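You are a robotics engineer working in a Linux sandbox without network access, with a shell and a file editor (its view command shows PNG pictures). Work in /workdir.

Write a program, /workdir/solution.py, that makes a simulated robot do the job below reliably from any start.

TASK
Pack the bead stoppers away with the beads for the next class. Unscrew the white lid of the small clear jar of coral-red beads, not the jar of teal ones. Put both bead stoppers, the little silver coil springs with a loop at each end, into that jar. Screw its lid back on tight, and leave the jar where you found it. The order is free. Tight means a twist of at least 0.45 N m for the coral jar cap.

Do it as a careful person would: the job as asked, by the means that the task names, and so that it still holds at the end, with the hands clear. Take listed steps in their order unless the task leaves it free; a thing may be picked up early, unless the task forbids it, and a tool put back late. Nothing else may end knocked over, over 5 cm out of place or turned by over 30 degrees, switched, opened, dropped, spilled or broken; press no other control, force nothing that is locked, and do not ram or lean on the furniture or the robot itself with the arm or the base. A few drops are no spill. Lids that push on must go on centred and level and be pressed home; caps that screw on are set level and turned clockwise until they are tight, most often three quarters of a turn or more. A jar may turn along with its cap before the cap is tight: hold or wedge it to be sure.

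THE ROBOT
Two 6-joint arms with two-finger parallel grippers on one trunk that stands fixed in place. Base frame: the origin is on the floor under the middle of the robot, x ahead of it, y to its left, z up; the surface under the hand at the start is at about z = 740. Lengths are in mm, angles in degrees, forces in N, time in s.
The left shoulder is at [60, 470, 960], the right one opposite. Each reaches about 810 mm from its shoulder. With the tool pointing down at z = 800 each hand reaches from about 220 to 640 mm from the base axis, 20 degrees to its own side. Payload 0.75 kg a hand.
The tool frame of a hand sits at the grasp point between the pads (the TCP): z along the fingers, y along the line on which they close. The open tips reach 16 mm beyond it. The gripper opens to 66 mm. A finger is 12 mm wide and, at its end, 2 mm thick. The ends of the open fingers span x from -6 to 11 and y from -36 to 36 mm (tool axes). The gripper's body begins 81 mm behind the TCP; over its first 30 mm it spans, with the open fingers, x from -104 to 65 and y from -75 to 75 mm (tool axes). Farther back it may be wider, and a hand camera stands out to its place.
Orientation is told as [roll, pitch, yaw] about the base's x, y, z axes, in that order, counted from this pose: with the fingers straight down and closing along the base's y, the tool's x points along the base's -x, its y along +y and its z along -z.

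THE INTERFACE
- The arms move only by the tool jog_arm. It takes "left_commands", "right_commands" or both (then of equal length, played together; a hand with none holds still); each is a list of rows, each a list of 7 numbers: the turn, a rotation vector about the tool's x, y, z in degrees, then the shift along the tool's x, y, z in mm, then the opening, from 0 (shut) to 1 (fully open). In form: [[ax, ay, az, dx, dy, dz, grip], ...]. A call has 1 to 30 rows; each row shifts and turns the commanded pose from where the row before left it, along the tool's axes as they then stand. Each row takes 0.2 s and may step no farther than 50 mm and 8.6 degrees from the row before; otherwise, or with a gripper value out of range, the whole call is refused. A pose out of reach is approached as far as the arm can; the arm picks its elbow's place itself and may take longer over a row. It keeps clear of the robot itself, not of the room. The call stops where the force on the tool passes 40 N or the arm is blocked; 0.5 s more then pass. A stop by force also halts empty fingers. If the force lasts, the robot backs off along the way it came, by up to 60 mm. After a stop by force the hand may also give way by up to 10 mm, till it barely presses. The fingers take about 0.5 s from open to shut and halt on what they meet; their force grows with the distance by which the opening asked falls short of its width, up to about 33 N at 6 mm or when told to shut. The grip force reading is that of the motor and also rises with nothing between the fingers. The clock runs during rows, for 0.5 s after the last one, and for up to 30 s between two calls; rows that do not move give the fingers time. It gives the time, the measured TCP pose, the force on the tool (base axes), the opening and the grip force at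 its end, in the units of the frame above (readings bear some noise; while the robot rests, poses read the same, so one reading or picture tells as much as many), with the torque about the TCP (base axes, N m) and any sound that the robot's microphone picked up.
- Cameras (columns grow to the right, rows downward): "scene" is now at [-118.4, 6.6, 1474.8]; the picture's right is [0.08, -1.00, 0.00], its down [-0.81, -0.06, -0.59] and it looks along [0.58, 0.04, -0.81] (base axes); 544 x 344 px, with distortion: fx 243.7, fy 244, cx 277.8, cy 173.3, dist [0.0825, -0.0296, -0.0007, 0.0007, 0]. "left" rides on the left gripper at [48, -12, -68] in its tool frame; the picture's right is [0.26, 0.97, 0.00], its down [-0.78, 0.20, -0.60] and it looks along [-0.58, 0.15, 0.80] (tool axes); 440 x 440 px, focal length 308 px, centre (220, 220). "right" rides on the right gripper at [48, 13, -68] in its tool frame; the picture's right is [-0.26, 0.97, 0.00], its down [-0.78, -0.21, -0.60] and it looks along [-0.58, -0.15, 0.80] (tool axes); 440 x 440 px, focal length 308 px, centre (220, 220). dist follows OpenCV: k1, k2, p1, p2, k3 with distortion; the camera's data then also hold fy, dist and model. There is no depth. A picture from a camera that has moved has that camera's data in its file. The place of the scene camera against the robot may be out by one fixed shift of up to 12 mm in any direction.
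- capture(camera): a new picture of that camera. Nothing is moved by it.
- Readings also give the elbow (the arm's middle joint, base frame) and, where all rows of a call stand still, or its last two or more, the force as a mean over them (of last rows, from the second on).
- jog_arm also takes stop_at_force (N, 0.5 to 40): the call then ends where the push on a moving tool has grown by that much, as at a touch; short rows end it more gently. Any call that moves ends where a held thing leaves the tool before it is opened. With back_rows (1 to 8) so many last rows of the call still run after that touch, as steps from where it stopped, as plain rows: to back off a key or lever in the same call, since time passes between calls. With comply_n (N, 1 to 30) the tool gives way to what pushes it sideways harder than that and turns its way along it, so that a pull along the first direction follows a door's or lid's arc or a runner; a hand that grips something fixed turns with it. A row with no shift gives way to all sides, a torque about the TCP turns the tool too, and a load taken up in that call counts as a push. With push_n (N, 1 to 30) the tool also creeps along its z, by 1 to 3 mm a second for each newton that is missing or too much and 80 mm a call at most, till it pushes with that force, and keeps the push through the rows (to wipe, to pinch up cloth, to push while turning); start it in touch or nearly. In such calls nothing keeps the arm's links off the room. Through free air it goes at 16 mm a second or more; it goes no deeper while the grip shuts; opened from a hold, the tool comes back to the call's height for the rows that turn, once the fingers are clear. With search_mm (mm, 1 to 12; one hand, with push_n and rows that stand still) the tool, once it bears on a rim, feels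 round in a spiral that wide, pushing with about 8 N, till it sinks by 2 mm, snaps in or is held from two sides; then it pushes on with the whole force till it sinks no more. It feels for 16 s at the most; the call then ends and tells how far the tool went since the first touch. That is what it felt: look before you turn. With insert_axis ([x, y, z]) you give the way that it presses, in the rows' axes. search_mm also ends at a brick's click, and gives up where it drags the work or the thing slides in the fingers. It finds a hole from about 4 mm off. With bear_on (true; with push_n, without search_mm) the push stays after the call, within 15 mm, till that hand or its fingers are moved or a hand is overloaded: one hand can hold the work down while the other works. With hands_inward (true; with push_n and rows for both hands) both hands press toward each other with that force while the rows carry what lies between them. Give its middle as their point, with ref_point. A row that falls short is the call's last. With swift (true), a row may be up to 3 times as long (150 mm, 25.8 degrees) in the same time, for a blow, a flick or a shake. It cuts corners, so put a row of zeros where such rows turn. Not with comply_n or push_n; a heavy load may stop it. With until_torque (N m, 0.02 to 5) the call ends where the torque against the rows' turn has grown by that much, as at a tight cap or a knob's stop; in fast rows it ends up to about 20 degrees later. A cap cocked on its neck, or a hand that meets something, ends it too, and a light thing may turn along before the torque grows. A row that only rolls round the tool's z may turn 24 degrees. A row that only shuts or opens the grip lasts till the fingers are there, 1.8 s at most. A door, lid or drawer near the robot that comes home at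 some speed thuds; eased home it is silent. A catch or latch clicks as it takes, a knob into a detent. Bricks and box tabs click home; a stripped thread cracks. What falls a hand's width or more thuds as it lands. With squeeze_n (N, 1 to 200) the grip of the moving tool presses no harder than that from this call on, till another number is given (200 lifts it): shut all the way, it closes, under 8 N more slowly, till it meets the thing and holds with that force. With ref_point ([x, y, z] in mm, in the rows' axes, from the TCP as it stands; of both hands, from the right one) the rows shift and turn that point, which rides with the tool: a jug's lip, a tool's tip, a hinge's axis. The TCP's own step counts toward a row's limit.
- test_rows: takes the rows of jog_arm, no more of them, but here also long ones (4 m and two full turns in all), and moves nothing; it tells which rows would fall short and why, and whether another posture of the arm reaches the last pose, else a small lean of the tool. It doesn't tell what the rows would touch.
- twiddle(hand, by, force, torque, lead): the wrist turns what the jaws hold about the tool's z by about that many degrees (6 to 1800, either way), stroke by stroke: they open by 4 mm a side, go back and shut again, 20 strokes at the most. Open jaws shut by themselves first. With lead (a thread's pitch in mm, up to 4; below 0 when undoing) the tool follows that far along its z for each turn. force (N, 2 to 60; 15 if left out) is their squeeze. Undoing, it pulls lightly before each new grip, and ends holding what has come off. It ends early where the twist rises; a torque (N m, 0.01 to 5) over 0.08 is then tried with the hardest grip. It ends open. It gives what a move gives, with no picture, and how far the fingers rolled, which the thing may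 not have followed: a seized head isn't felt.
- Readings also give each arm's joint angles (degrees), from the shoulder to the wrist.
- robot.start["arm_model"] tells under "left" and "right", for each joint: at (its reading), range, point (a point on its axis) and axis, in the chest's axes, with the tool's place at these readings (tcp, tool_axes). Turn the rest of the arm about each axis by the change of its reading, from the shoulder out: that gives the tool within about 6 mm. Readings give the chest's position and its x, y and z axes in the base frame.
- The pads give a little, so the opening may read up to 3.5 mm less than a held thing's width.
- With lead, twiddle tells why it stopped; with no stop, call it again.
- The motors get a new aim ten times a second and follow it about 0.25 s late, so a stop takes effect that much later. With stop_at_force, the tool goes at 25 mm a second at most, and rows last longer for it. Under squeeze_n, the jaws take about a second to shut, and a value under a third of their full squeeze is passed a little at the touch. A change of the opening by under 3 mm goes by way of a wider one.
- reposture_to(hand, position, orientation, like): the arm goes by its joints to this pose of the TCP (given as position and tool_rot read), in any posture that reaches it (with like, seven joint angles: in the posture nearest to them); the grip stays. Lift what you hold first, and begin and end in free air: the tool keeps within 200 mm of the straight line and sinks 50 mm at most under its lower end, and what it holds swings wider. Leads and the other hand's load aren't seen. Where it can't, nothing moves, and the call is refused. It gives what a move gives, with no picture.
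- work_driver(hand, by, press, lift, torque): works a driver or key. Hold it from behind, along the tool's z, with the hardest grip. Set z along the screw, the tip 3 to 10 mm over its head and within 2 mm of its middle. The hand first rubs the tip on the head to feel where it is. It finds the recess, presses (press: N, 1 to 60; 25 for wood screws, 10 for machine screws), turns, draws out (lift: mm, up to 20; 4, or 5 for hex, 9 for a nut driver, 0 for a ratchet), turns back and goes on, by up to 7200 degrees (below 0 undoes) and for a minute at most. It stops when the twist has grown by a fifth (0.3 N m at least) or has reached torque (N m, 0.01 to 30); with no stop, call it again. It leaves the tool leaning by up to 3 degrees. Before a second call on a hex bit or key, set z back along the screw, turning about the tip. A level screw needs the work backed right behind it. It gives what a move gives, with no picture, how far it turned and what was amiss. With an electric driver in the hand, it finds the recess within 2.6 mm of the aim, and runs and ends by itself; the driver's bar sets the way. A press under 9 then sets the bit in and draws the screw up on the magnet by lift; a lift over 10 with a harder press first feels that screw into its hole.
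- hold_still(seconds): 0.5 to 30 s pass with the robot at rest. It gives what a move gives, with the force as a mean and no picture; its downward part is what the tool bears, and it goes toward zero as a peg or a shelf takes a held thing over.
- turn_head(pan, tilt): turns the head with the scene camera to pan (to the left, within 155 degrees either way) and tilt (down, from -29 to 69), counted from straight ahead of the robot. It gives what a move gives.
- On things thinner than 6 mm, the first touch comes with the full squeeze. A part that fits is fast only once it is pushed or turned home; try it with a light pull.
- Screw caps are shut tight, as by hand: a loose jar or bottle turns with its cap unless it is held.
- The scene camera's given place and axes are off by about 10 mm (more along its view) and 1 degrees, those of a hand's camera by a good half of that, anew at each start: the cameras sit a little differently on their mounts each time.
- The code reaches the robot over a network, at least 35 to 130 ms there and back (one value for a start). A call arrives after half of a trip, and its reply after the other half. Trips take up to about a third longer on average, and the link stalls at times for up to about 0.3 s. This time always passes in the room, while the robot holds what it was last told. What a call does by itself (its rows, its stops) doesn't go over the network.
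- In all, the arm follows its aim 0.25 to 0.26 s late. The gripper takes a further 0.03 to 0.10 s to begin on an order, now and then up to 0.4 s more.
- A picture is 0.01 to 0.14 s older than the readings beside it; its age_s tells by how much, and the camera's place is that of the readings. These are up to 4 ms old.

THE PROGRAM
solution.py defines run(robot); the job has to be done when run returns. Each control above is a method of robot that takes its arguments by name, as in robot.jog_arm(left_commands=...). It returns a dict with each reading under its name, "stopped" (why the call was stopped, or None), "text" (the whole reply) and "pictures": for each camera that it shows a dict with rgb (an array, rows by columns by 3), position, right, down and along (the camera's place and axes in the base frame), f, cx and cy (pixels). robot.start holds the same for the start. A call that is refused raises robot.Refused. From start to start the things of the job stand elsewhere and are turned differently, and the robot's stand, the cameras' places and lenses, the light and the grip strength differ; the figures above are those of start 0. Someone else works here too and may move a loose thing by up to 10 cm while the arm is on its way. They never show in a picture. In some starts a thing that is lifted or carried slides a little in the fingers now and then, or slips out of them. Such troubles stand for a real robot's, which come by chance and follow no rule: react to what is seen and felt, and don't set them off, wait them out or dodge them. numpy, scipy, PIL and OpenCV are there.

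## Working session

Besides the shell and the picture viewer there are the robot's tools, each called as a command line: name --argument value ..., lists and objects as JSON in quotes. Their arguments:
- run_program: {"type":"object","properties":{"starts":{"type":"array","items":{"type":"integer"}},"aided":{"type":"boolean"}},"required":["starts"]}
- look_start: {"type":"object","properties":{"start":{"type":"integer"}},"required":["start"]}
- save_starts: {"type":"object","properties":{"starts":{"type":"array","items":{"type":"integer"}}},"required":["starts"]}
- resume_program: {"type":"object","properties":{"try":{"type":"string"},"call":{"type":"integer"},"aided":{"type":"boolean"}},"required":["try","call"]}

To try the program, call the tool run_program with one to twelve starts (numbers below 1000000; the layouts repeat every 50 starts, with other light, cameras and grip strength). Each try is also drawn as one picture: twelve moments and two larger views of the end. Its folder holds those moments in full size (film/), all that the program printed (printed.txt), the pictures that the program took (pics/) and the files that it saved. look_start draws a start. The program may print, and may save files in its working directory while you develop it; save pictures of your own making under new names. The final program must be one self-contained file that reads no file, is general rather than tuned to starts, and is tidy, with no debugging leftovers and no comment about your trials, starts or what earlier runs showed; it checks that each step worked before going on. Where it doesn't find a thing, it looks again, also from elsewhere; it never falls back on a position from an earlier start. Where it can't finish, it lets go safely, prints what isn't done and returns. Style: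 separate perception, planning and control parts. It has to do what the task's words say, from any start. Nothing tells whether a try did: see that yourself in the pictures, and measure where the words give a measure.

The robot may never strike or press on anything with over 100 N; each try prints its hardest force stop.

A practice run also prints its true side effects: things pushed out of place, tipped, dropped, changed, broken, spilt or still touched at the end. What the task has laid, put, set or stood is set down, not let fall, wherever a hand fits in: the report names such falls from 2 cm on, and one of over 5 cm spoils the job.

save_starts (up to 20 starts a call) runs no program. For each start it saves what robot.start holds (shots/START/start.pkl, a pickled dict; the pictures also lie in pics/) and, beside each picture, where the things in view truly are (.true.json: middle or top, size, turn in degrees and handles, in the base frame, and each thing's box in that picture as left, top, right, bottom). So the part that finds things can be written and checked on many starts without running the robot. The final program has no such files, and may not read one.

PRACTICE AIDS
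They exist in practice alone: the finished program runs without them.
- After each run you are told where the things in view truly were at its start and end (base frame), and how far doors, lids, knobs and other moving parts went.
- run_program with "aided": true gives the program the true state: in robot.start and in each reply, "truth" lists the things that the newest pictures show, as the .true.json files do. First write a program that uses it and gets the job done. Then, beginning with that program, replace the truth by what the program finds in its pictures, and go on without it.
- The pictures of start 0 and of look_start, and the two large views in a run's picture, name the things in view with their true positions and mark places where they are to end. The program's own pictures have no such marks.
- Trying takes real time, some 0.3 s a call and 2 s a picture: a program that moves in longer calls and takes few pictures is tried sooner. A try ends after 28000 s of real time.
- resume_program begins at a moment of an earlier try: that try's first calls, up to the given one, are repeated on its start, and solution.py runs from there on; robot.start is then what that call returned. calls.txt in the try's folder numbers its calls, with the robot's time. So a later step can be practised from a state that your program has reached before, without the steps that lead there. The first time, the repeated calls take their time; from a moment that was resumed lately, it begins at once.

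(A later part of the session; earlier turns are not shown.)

```bash
cd /workdir; sed -n 1087,1450p solution.py
```

```text
# ---------------------------------------------------------------------------------------------------------------------
# The job
# ---------------------------------------------------------------------------------------------------------------------

STOPPER_COUNT = 2
THREAD_PITCH, THREAD_TURN = 3.5, 255.0
SEATED_HEIGHT = 3.5                     # of a lid that rests on the neck, over its place when closed
TIGHT_TORQUE, TORQUE_MARGIN = 0.45, 0.15


class LostSight(Failure):
    """A thing is not where it was last seen."""


class Mark:
    """The middle of the closed lid as an arm finds it in one posture, with the hand's lean there."""

    def __init__(self, arm, centre):
        self.arm, self.centre, self.lean = arm, centre, arm.lean

    def recall(self, drift=0.0):
        self.arm.lean = self.lean
        return self.centre + drift


def see_lid(arm, guess, spread):
    """The lid near the guess; if it doesn't show, the hand backs off a little and looks again."""
    lid = find_lid(arm.look(), guess, spread)
    if lid is None:
        lid = find_lid(arm.look(), guess, spread + 15, tilt_spread=8)
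    if lid is None and not arm.holding:
        arm.move(arm.pose.advanced(-15), step=8)
        lid = find_lid(arm.look(), guess, spread + 15)
    if lid is None:
        raise LostSight(f"the {arm.side} camera doesn't find the lid")
    return lid


def count_near(point, places):
    return sum(np.linalg.norm(point - place) < 30 for place in places)


def attempt(step, undo, times=3):
    """Run step; where it loses sight of something, undo it and start it afresh."""
    for times_left in reversed(range(times)):
        try:
            return step()
        except LostSight:
            undo()
            if not times_left:
                raise


class Jar:
    """Finding, holding, opening and closing the jar."""

    def __init__(self, rig, left, right):
        self.rig, self.left, self.right = rig, left, right
        self.front = self.side = self.mouth = self.top = None       # marks for the four postures at the jar
        self.front_pose = self.release_pitch = None                 # the left hand's stand-off; its slant at the mouth
        self.seat = None                                            # the closed lid, in the holding left hand's frame
        self.seat_over_beads = None                                 # the way from the beads to there
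        self.home = None                                            # where the right hand first found the lid
        self.drift = np.zeros(3)                                    # how far the jar has moved since it was marked
        self.lid_state = "untouched"

    @property
    def centre(self):
        return self.top.centre + self.drift

    # --- Finding it --------------------------------------------------------------------------------------------------

    def guesses(self):
        """Places where the lid may be: where it was, then by the head's camera, then by a sweep of the left hand."""
        def within_reach(view):
            places = [place + UP * BEADS_UNDER_LID for place, _ in coral_patches(view, LID_Z - BEADS_UNDER_LID)]
            return [place for place in places if np.linalg.norm(place - left.kinematics.shoulder) < 850 and
                    np.linalg.norm(place - right.kinematics.shoulder) < 700]

        left, right = self.left, self.right
        if self.home is not None:
            yield self.home
        yield from within_reach(self.rig.scene_view())
        for pan in (-20, 10):
            self.rig.call("turn_head", pan=pan, tilt=55)
            yield from within_reach(self.rig.scene_view())
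        for point in plan_survey((330, 470), (-200, 0, 200), LID_Z, left.pose.p):
            right.stand_aside(point)
            view = left.look_at(point, 300)
            yield from within_reach(view) if view else []

    def find(self):
        """Find coral beads under a white lid with the left camera; gives roughly the lid's middle."""
        for guess in self.guesses():
            self.right.stand_aside(guess)
            view = self.left.look_at(guess - UP * 20, 230)
            beads = view and locate_beads(view, guess - UP * BEADS_UNDER_LID, 150)
            if beads is not None and is_white(view, Lid(beads + UP * BEADS_UNDER_LID)):
                return beads + UP * BEADS_UNDER_LID
        raise Failure("the jar of coral beads wasn't found")

    def mark_front(self, guess):
        """Note where the jar is for the stand-off from which the left camera will watch it."""
        left = self.left
        self.front_pose = plan_view(left.kinematics, left.mount, guess - UP * 30, 200)
        if self.front_pose is None:
            raise Failure("the jar is out of the left hand's reach")
        left.swing(self.front_pose)
        left.settle(self.front_pose, 3)
        beads = locate_beads(left.look(), guess - UP * BEADS_UNDER_LID, 60)
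        if beads is None:
            raise LostSight("the left camera doesn't find the jar")
        self.front, self.drift = Mark(left, beads + UP * BEADS_UNDER_LID), np.zeros(3)

    def mark_mouth(self, centre):
        """While the lid is on and easy to see, note where the jar is for the posture that will fill it. Where the lid
        doesn't stand out from what lies behind it, look from higher or lower."""
        left, places = self.left, list(IN_SIGHT)
        self.release_pitch = plan_release_pitch(left.kinematics, centre)
        for _ in range(7):
            left.swing(Pose.placing(places[0], centre, left.lean @ facing(left.kinematics, centre, self.release_pitch)))
            lid = find_lid(left.look(), Lid(centre), (6, 30, 2.5), tilt_spread=2)
            if lid is None:
                places.append(places.pop(0))
                continue
            expected, centre = centre, left.level_by(lid).centre
            if np.linalg.norm(centre - expected) < 5:
                self.mouth = Mark(left, centre)
                left.swing(self.front_pose)
                return
        left.swing(self.front_pose)
        raise LostSight("the left camera gets no clear view of the lid")

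    def inspect(self):
        """See from the front where the open jar stands now; gives that view and where the beads are in it."""
        left = self.left
        expected = self.front.recall(self.drift) - UP * BEADS_UNDER_LID
        for _ in range(3):
            pose = self.front_pose.shifted(self.drift)
            left.swing(pose)
            left.settle(pose, 2.5)
            view = left.look()
            beads = locate_beads(view, expected, 130)
            if beads is not None:
                surprise = np.linalg.norm(beads - expected)
                self.drift, expected = self.drift + beads - expected, beads
                if surprise < 8:
                    return view, beads
        raise Failure("the open jar is no longer in sight")

    # --- The left hand on the jar ------------------------------------------------------------------------------------

    def go_beside(self, centre):
        """Bring the left hand level with the jar, short of it; gives the lid as seen from there."""
        left = self.left
        grip = plan_jar_grip(left.kinematics, centre)
        left.swing(grip.advanced(-115).shifted(UP * 25))
        left.settle(grip.advanced(-80), 4)
        guess = nearest_beads(left.look(), centre - UP * BEADS_UNDER_LID) + UP * BEADS_UNDER_LID
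        if np.linalg.norm(guess - centre) > 100:
            raise LostSight("the jar isn't in front of the left hand")
        left.settle(plan_jar_grip(left.kinematics, guess).advanced(-75), 8)
        return left.level_by(see_lid(left, Lid(guess), 25))

    def hold_closed(self, centre):
        left = self.left
        lid = self.go_beside(centre)
        for back, within in ((24, 2.0), (0, 1.5)):
            left.settle(plan_jar_grip(left.kinematics, lid.centre).advanced(-back), within, step=12)
            lid = left.level_by(see_lid(left, lid, 7))
        self.clasp(lid.centre)
        self.seat = see_lid(left, lid, 5).seen_from(left.pose)
        self.side = Mark(left, left.pose.outward(self.seat.centre))
        beads = locate_beads_beside(left.look(), self.side.centre - UP * BEADS_UNDER_LID)
        self.seat_over_beads = None if beads is None else self.side.centre - beads

    def hold_open(self):
        left = self.left
        self.inspect()
        centre = self.side.recall(self.drift)
        grip = plan_jar_grip(left.kinematics, centre)
        left.swing(grip.advanced(-115).shifted(UP * 25))
        for back, within in ((65, 4.0), (24, 1.5)):
            left.settle(grip.advanced(-back), within)
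        centre = self.centre_by_beads(centre)
        self.clasp(centre)
        self.note_seat(centre)

    def centre_by_beads(self, guess):
        """The middle of the closed lid, going by the beads before the left hand; the guess if they don't tell."""
        if self.seat_over_beads is None:
            return guess
        beads = locate_beads_beside(self.left.look(), guess - self.seat_over_beads)
        return guess if beads is None else beads + self.seat_over_beads

    def note_seat(self, guess):
        """Note how high and how deep the jar lies in the left hand; sideways the fingers centre it."""
        centre = self.left.pose.inward(self.centre_by_beads(guess))
        self.seat = Lid([centre[0], self.seat.centre[1], centre[2]], self.seat.axis)

    def clasp(self, centre):
        left = self.left
        grip = plan_jar_grip(left.kinematics, centre)
        left.settle(grip, 1.3, step=8)
        if np.linalg.norm((left.pose.p - grip.p) * [1, 1, 0.6]) > 5:
            raise LostSight("the left hand doesn't get round the jar")
        left.set_grip(0)
        if abs(left.opening - 2 * JAR_RADIUS) > 7:
            raise LostSight("the left hand missed the jar")

    def unclasp(self):
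        """If the left hand is beside the jar, open it and draw it back."""
        left = self.left
        held = left.pose
        if held.p[2] < LID_Z and held.R[2, 2] > -0.4:
            left.set_grip(FULL_OPENING)
            left.move(held.advanced(-65), step=12)
            left.move(held.advanced(-115).shifted(UP * 50))

    # --- The right hand on the lid -----------------------------------------------------------------------------------

    def grip_lid(self, lid, roll):
        """Take the lid from above, with the wrist at that roll."""
        right = self.right
        if np.linalg.norm(right.pose.p - lid.centre) > 60:
            right.swing(Pose(lid.centre + UP * 70, facing(right.kinematics, lid.centre, 90)))
            lid = right.level_by(see_lid(right, lid, 35))
        right.roll(roll - right.joints[5], pace=20)
        for _ in range(3):
            right.settle(plan_lid_grip(right.pose, lid).advanced(-24), 2.0, step=10)
            lid = see_lid(right, lid, 10)
            grip = plan_lid_grip(right.pose, lid)
            right.settle(grip.advanced(-18), 1.2, step=5)
            right.move(grip, step=4, pressing=True)
            if right.pose.p[2] < grip.p[2] + 7:
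                break
        else:
            raise LostSight("the right fingers land on top of the lid")
        lid = see_lid(right, lid, 6)
        right.settle(plan_lid_grip(right.pose, lid), 1.2)
        right.set_grip(0)
        if abs(right.opening - 2 * LID_RADIUS) > 5:
            raise LostSight("the right hand missed the lid")
        return lid

    def let_go_of_lid(self, height):
        self.right.set_grip(FULL_OPENING)
        self.right.move(self.right.pose.advanced(-height), step=8)

    def regrip_lid(self, roll):
        lid = LID_IN_HAND.carried_by(self.right.pose)
        self.let_go_of_lid(20)
        attempt(lambda: self.grip_lid(lid, roll), undo=lambda: self.let_go_of_lid(20))

    def check_lid_held(self):
        if not self.right.holding:
            raise LostSight("the lid has slipped out of the right hand")

    def lid_in_hand(self):
        """The held lid in the right hand's frame."""
        right = self.right
        self.check_lid_held()
        lid = find_lid(right.look(), LID_IN_HAND.carried_by(right.pose), 12, tilt_spread=10)
        return lid.seen_from(right.pose) if lid else LID_IN_HAND

    def find_fallen_lid(self):
        """Look for the lid on the jar, then on the table under the right hand's way."""
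        right, (x, y, _) = self.right, self.centre
        survey = plan_survey((x - 60, x + 80), (y - 130, y - 270, y - 410), TABLE_Z + LID_HEIGHT / 2, right.pose.p)
        for point in [self.centre, *survey]:
            view = right.look_at(point, 250)
            lid = view and find_lid(view, Lid(point), (100, 100, 10), least_support=0.86)
            if lid:
                return lid
        raise Failure("the lid has slipped out of the right hand and wasn't found again")

    def regain_lid(self):
        """Take up the lid that has slipped out of the right hand, while the left one holds the jar."""
        right = self.right
        right.rise()
        right.set_grip(FULL_OPENING)
        lid = self.find_fallen_lid()
        on_jar = lid.centre[2] > LID_Z - 25
        if not on_jar and not can_take_lid(right.kinematics, lid.centre, self.centre):
            raise Failure("the lid has fallen where the right hand can't get at it")
        attempt(lambda: self.grip_lid(lid, -ROLL_RANGE if on_jar else 0), undo=lambda: self.let_go_of_lid(65))
        if on_jar:
            self.unscrew()
        right.rise()

    def lid_over_seat(self, height):
        """The place at that height over the closed lid's, and the held lid: as the left camera sees it, or else by the
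        right hand's reckoning."""
        seat = self.seat.carried_by(self.left.pose)
        goal = Lid(seat.centre + seat.axis * height, seat.axis)
        for spread, tilt_spread in ((12, 3), (22, 7)):
            lid = find_lid(self.left.look(), goal, spread, tilt_spread, least_support=0.68)
            if lid:
                return goal, lid
        lid = self.lid_in_hand().carried_by(self.right.pose)
        return goal, Lid(seat.centre + lid.centre - self.centre, lid.axis)

    def lid_lies_at(self, height, within):
        goal, lid = self.lid_over_seat(height)
        return abs(lid.centre[2] - goal.centre[2]) < within and angle_between(lid.axis, goal.axis) < 4

    def shift(self, shift):
        """Set the closed jar, which the right hand holds by its lid, down a little to one side."""
        right = self.right
        start = right.pose
        right.settle(start.shifted(UP * 5), 2, step=3)
        right.settle(start.shifted(UP * 5 + shift), 1.5, step=5)
        right.move(start.shifted(shift - UP * 2), step=2, pressing=True)

    # --- Opening -----------------------------------------------------------------------------------------------------

    def open(self):
        attempt(self.take_hold, undo=self.let_go)
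        self.unscrew()
        attempt(self.carry_lid_aside, undo=self.regain_lid)
        self.unclasp()

    def take_hold(self):
        """Get the jar into the left hand and its lid into the right one; shift it first if it is too far for that."""
        left, right = self.left, self.right
        from_afar = self.find()
        from_side = self.go_beside(from_afar).centre
        shift = plan_jar_shift(left.kinematics, from_side, left.lean)
        left.move(left.pose.advanced(-40).shifted(UP * 25))
        if shift.any():
            found = self.grip_lid(Lid(from_afar), 0).centre
            self.home = found if self.home is None else self.home
            self.shift(shift)
            self.let_go_of_lid(60)
            right.stand_aside(from_afar)
        self.mark_front(from_afar + shift)
        self.mark_mouth(from_side + shift)
        self.hold_closed(from_side + shift)
        self.top = Mark(right, self.grip_lid(Lid(from_afar + shift), ROLL_RANGE).centre)
        self.home = self.top.centre if self.home is None else self.home

    def unscrew(self):
        """Turn the wrist back to its end and lift the lid. If that wasn't enough, go on with a light twist only."""
        right = self.right
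        self.lid_state = "loose"
        for most_torque in (3.0, 0.4, 0.4):
            right.roll(-ROLL_RANGE - right.joints[5], THREAD_PITCH, until_torque=most_torque)
            turned = right.pose
            right.move(turned.advanced(-11), step=3)
            goal, lid = self.lid_over_seat(13)
            if lid.centre[2] > goal.centre[2] - 6:
                self.lid_state = "off"
                return
            right.move(turned, step=3, pressing=True)
            self.regrip_lid(ROLL_RANGE)
        raise Failure("the lid doesn't come off")

    def carry_lid_aside(self):
        self.right.move(self.right.pose.shifted(UP * 20), step=10)
        self.right.stand_aside(self.centre)
        self.check_lid_held()
```

```bash
cd /workdir; sed -n 1450,1800p solution.py
```

```text
    # --- Closing -----------------------------------------------------------------------------------------------------

    def close(self):
        attempt(self.hold_open, undo=self.unclasp)
        for _ in range(3):
            attempt(self.seat_lid, undo=self.regain_lid)
            if self.screw_on():
                self.put_home()
                return
            self.unscrew()
            self.note_seat(self.left.pose.outward(self.seat.centre))
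        raise Failure("the lid doesn't go on straight")

    def seat_lid(self):
        """Bring the lid over the jar, line it up by the left camera and set it on the neck."""
        right = self.right
        centre = self.top.recall(self.drift)
        if np.linalg.norm(right.pose.p - centre) > 60:
            over = Pose(centre + UP * 35, facing(right.kinematics, centre, 90))
            right.swing_joints(np.r_[right.kinematics.posture(right.as_read(over))[:5], -ROLL_RANGE])
        in_hand = self.lid_in_hand()
        right.settle(plan_lid_grip(right.pose, Lid(centre + UP * 15), in_hand), 2, step=8)
        for search_width in (3.0, 4.5, 6.0, 8.0):
            if self.lower_lid(self.line_up_lid(in_hand), search_width):
                break
            right.move(right.pose.shifted(UP * 8), step=3)
            self.note_seat(self.left.pose.outward(self.seat.centre))
        else:
            raise Failure("the lid doesn't sit on the neck")
        self.lid_state = "loose"
        in_hand = self.lid_in_hand()
        if np.linalg.norm(in_hand.centre[:2]) > 2.5 or angle_between(in_hand.axis, LID_IN_HAND.axis) > 4:
            right.roll(20, THREAD_PITCH)
            self.regrip_lid(-ROLL_RANGE)

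    def line_up_lid(self, in_hand):
        """Bring the lid level and 11 mm over its closed place; gives the shift that is still missing."""
        right = self.right
        for tries_left in reversed(range(5)):
            self.check_lid_held()
            goal, lid = self.lid_over_seat(11)
            miss = goal.centre - lid.centre
            if not tries_left or np.linalg.norm(miss[:2]) < 0.9 and angle_between(lid.axis, goal.axis) < 1.5:
                return miss
            target = Lid(right.pose.outward(in_hand.centre) + miss, goal.axis)
            right.settle(plan_lid_grip(right.pose, target, Lid(in_hand.centre, right.pose.R.T @ lid.axis)), 0.9, step=5)

    def lower_lid(self, miss, search_width):
        """Lower the lined-up lid, feeling round if it lands on the rim; tells whether it sits on the neck."""
        right = self.right
        right.move(right.pose.shifted(miss - UP * 11), step=2, pressing=True)
        if self.lid_lies_at(SEATED_HEIGHT, 2.0):
            return True
        self.check_lid_held()
        right.feel_round(search_width, push=7.0)
        return self.lid_lies_at(SEATED_HEIGHT, 2.0)

    def screw_on(self):
        """Turn the lid clockwise until it is tight; tells whether it went down straight."""
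        right = self.right
        turned, drag = 0.0, 0.2
        while turned < 2.5 * THREAD_TURN:
            if right.joints[5] > ROLL_RANGE - 25:
                self.regrip_lid(-ROLL_RANGE)
            start = right.joints[5]
            room, free = ROLL_RANGE - 15 - start, THREAD_TURN - 50 - turned
            if free > 10:
                stopped = right.roll(min(room, free), THREAD_PITCH, until_torque=0.35)
                drag = drag if stopped else np.clip(right.twist, 0.08, 0.3)
            else:
                stopped = right.roll(room, THREAD_PITCH, pace=3, until_torque=0.25)
            torque = self.tighten(drag) if stopped else 0.0
            if torque > 0.25:
                if not self.lid_lies_at(0, 2.0):
                    return False
                if torque > TIGHT_TORQUE:
                    self.lid_state = "tight"
                    return True
                self.lid_state, turned = "shut, but not tight", turned + THREAD_TURN / 2
            turned += max(right.joints[5] - start, 10)
        return self.lid_state != "loose"

    def tighten(self, drag):
        """Wind the wrist up in small steps; gives the greatest torque beyond its own drag."""
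        right = self.right
        start, peak = right.joints[5], 0.0
        for _ in range(25):
            right.roll(0.7)
            peak = max(peak, right.twist - drag)
            if peak > TIGHT_TORQUE + TORQUE_MARGIN or right.joints[5] > start + 9:
                break
        return peak

    def put_home(self):
        """Let go of the closed jar, and set it back if it has strayed from where it was found."""
        right = self.right
        self.let_go_of_lid(25)
        self.unclasp()
        for _ in range(3):
            lid = see_lid(right, Lid(LID_IN_HAND.carried_by(right.pose.advanced(25)).centre), 12)
            self.drift = lid.centre - self.top.centre
            if np.linalg.norm((self.home - lid.centre)[:2]) < 5:
                break
            self.shift((self.home - self.grip_lid(lid, 0).centre) * [1, 1, 0])
            self.let_go_of_lid(25)
        self.let_go()

    def let_go(self):
        """Take both hands away from the jar."""
        if self.right.pose.p[2] < LID_Z + 50:
            self.let_go_of_lid(60)
        self.unclasp()


class Picker:
    """One hand's work on the table: finding stoppers, picking them up and laying things down."""

    FAINT, CLEAR = 0.055, 0.075         # scores of a stopper from afar

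    def __init__(self, arm, other_arm, jar, survey_xs, survey_ys):
        self.arm, self.other_arm, self.jar = arm, other_arm, jar
        self.survey_xs, self.survey_ys = np.array(survey_xs), np.array(survey_ys)
        self.hints, self.examined, self.misses, self.given_up = [], [], [], []

    def look_at(self, point):
        self.other_arm.stand_aside(point)
        return self.arm.look_at(point, 270)

    def note(self, view, half_width=160):
        """Keep what may be stoppers on the table as hints; gives the clear ones that are still worth a try."""
        found = find_stoppers(view, view.sighted(TABLE_Z + COIL_RADIUS), half_width, self.FAINT)
        found = [stopper for stopper in found if not count_near(stopper.centre, self.given_up)]
        for stopper in found:
            if not count_near(stopper.centre, self.hints + (self.examined if stopper.score < self.CLEAR else [])):
                self.hints.append(stopper.centre)
        return [stopper for stopper in found if stopper.score > self.CLEAR]

    def fetch(self):
        """Look at the hinted places, then all round the jar, and pick up the first stopper that can be had; gives its
        outline in the tool frame, or None."""
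        jar = self.jar.centre
        survey = plan_survey(jar[0] + self.survey_xs, jar[1] + self.survey_ys, TABLE_Z, self.arm.pose.p)
        self.examined, self.misses = [], []
        for _ in range(25):
            if not self.hints and not survey:
                break
            point = (self.hints or survey).pop(0)
            self.examined.append(point)
            view = self.look_at(point)
            found = self.note(view) if view else []
            load = self.try_for(found[0]) if found else None
            if load is not None:
                return load
        return None

    def try_for(self, stopper):
        """Pick the stopper up or else draw it nearer; gives what pick gives. If it stays on the table, it is noted for
        another try, or given up after several."""
        self.hints = [hint for hint in self.hints if not count_near(hint, [stopper.centre])]
        axes = plan_pick(self.arm.kinematics, stopper, self.jar.centre)
        load = None if axes is None else self.pick(stopper, axes)
        if load is None:
            place = self.draw_nearer(stopper) if axes is None else stopper.centre
            self.misses.append(place)
            if count_near(place, self.misses) < 4:
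                self.hints.insert(0, place)
            else:
                self.given_up.append(place)
        return load

    def pick(self, stopper, axes):
        """Pinch the stopper across its coil and lift it; gives its outline in the tool frame, or None."""
        arm, load = self.arm, None
        stopper = self.pinch(stopper, axes, PICK_OPENING)
        if stopper and arm.holding and arm.opening < 18:
            on_table = Pose(np.r_[arm.pose.p[:2], pick_pose(stopper, axes).p[2]], arm.pose.R)
            load = on_table.inward(stopper_points(stopper))
        elif stopper:
            arm.set_grip(PICK_OPENING)
        arm.rise()
        if load is None or not arm.holding:
            arm.set_grip(FULL_OPENING)
            return None
        return load - [0, load[:24, 1].mean(), 0]

    def draw_nearer(self, stopper):
        """Move a stopper that can't be picked up as it lies, just above the table; gives where to look for it."""
        arm = self.arm
        plan = plan_draw(arm.kinematics, stopper.centre, self.jar.centre)
        if plan is None:
            return stopper.centre
        axes, shift = plan
        if self.pinch(stopper, axes, WIDE_OPENING) and arm.holding:
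            lifted = arm.pose.shifted(UP * 9)
            arm.move(lifted, step=4)
            arm.move(lifted.shifted(shift), step=10)
            arm.touch_down(rows=7)
        place = np.r_[arm.pose.p[:2], stopper.centre[2]]
        arm.set_grip(WIDE_OPENING)
        arm.rise()
        arm.set_grip(FULL_OPENING)
        return place

    def pinch(self, stopper, axes, opening):
        """Come down to the stopper picture by picture, set the fingertips on the table and close them; gives the
        stopper as last seen, or None if it is gone."""
        arm = self.arm
        self.other_arm.stand_aside(stopper.centre)
        arm.swing(at_travel_height(stand_off(pick_pose(stopper, axes), 60)))
        for distance, within, spread in ((60, 4.0, 35), (26, 2.0, 10), (HOVER, 1.5, 6)):
            arm.settle(stand_off(pick_pose(stopper, axes), distance), within, step=max(12, distance / 3), tries=4)
            heading, stopper = stopper.heading, track_stopper(arm.look(), stopper, spread)
            if stopper is None or abs(wrapped(stopper.heading - heading, 180)) > 35:
                return None
            axes = turn(UP * wrapped(stopper.heading - heading, 180)) @ axes
            if arm.opening > opening + 5:
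                arm.set_grip(opening)
        arm.settle(stand_off(pick_pose(stopper, axes), HOVER), 1.4, step=8, tries=4)
        arm.move(pick_pose(stopper, axes), step=4, pressing=True)
        arm.touch_down()
        arm.set_grip(0)
        return stopper

    def lay_down(self, toward):
        """Lay what the hand holds on bare table beside the jar, on the side toward that point; gives the place."""
        arm, jar = self.arm, self.jar.centre
        place = np.r_[jar[:2] + 170 * unit((toward - jar)[:2]), TABLE_Z + COIL_RADIUS]
        arm.rise()
        view = self.look_at(place)
        spot = view and Stopper(find_bare_spot(view, place, 40), bearing(place - arm.kinematics.shoulder), 1.0)
        axes = spot and plan_pick(arm.kinematics, spot, jar)
        if axes is None:
            raise Failure(f"the {arm.side} hand finds no place for what it holds")
        pose = pick_pose(spot, axes)
        arm.swing(at_travel_height(pose))
        arm.settle(pose.shifted(UP * 28), 4)
        arm.move(pose.shifted(UP * 16), step=4, pressing=True)
        arm.touch_down(rows=9)
        arm.set_grip(arm.opening + 16)
        arm.rise()
        arm.set_grip(FULL_OPENING)
        return spot.centre


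class Job:
    """The whole job: the left hand packs, and the right one passes over what the left one can't pick up."""

    def __init__(self, robot):
        rig = Rig(robot)
        self.left, self.right = Arm(rig, "left"), Arm(rig, "right")
        self.jar = Jar(rig, self.left, self.right)
        self.packer = Picker(self.left, self.right, self.jar, (-70, 80), (360, 200, 40, -120))
        self.helper = Picker(self.right, self.left, self.jar, (-60, 100), (100, -60, -220))
        self.packed = 0

    def do(self):
        for arm in (self.left, self.right):
            arm.renew_aim()
            arm.calibrate_camera()
        self.packer.note(self.left.look(), half_width=220)
        for rounds_left in reversed(range(3)):
            self.jar.open()
            more_in_reach = self.pack()
            self.jar.close()
            if self.packed == STOPPER_COUNT or not rounds_left or not (more_in_reach or self.pass_over()):
                return

    def pack(self):
        """Put stoppers into the open jar; tells whether it had to stop with some still within the left hand's reach."""
        metal = metal_area(*self.jar.inspect())
        for _ in range(4 * STOPPER_COUNT):
            load = self.packer.fetch()
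            if load is None:
                return False
            let_go = self.put_in(load)
            if self.left.holding:
                self.packer.hints.insert(0, self.packer.lay_down(self.left.kinematics.shoulder))
                return True
            self.left.set_grip(FULL_OPENING)
            before, metal = metal, metal_area(*self.jar.inspect())
            self.packed += metal > before + (12 if let_go else 40)
            if self.packed == STOPPER_COUNT:
                return False
        return True

    def put_in(self, load):
        """Lower the stopper into the jar's mouth and let it go there; tells whether it got that far."""
        arm, jar = self.left, self.jar
        jar.inspect()
        opening = max(arm.opening + 7, 20.0)
        mouth = jar.mouth.recall(jar.drift) + UP * RIM_OVER_LID
        pose = plan_release(mouth, arm.lean @ facing(arm.kinematics, mouth, jar.release_pitch), load, opening)
        if not arm.holding or not reaches(arm.kinematics, arm.as_read(pose), stretch=0.985):
            return False
        arm.swing(pose.shifted(UP * 52))
        arm.move(pose.shifted(UP * 34), step=8)
        if arm.settle(pose.shifted(UP * 18), 2.0, step=8, tries=4):
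            arm.settle(pose, 2.5, step=5, tries=4)
        arrived = arm.holding and np.linalg.norm((arm.pose.p - pose.p) * [1, 1, 0.4]) < 6
        if arrived:
            arm.set_grip(opening)
        arm.move(Pose([*arm.pose.p[:2], pose.p[2] + 35], arm.pose.R), step=8)
        return arrived

    def pass_over(self):
        """With the jar closed, lay a stopper where the left hand can have it; tells whether there was one."""
        self.left.swing_joints(self.left.rest_joints)
        self.helper.hints, self.helper.given_up = self.packer.given_up, []
        for _ in range(3):
            if self.helper.fetch() is None:
                return False
            place = self.helper.lay_down(self.left.kinematics.shoulder)
            view = self.helper.look_at(place)
            if view and any(np.linalg.norm(found.centre - place) < 60 for found in self.helper.note(view)):
                self.packer.hints, self.packer.given_up = [place], []
                return True
        return False

    def wind_down(self):
        """Put down whatever is held and take the hands clear."""
        self.jar.unclasp()
        if self.left.holding:
            self.packer.lay_down(self.left.kinematics.shoulder)
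        self.left.rise()
        if self.right.holding and (self.jar.lid_state == "off" or self.right.opening < LID_RADIUS):
            self.left.swing_joints(self.left.rest_joints)
            self.helper.lay_down(self.right.kinematics.shoulder)
        self.jar.let_go()

    def undone(self):
        """What is left of the job, in words."""
        things = [] if self.jar.lid_state == "tight" else [f"the lid is {self.jar.lid_state}"]
        if self.packed < STOPPER_COUNT:
            things.append(f"{STOPPER_COUNT - self.packed} of {STOPPER_COUNT} stoppers were not seen to go into the jar")
        return things


def run(robot):
    job = Job(robot)
    for step in (job.do, job.wind_down):
        try:
            step()
        except Exception as trouble:                # whatever went wrong, the hands still have to let go
            print(f"Stopped: {trouble}.")
    undone = job.undone()
    print(f"Not done: {'; '.join(undone)}." if undone else "Both stoppers are in the jar and its lid is tight.")
```

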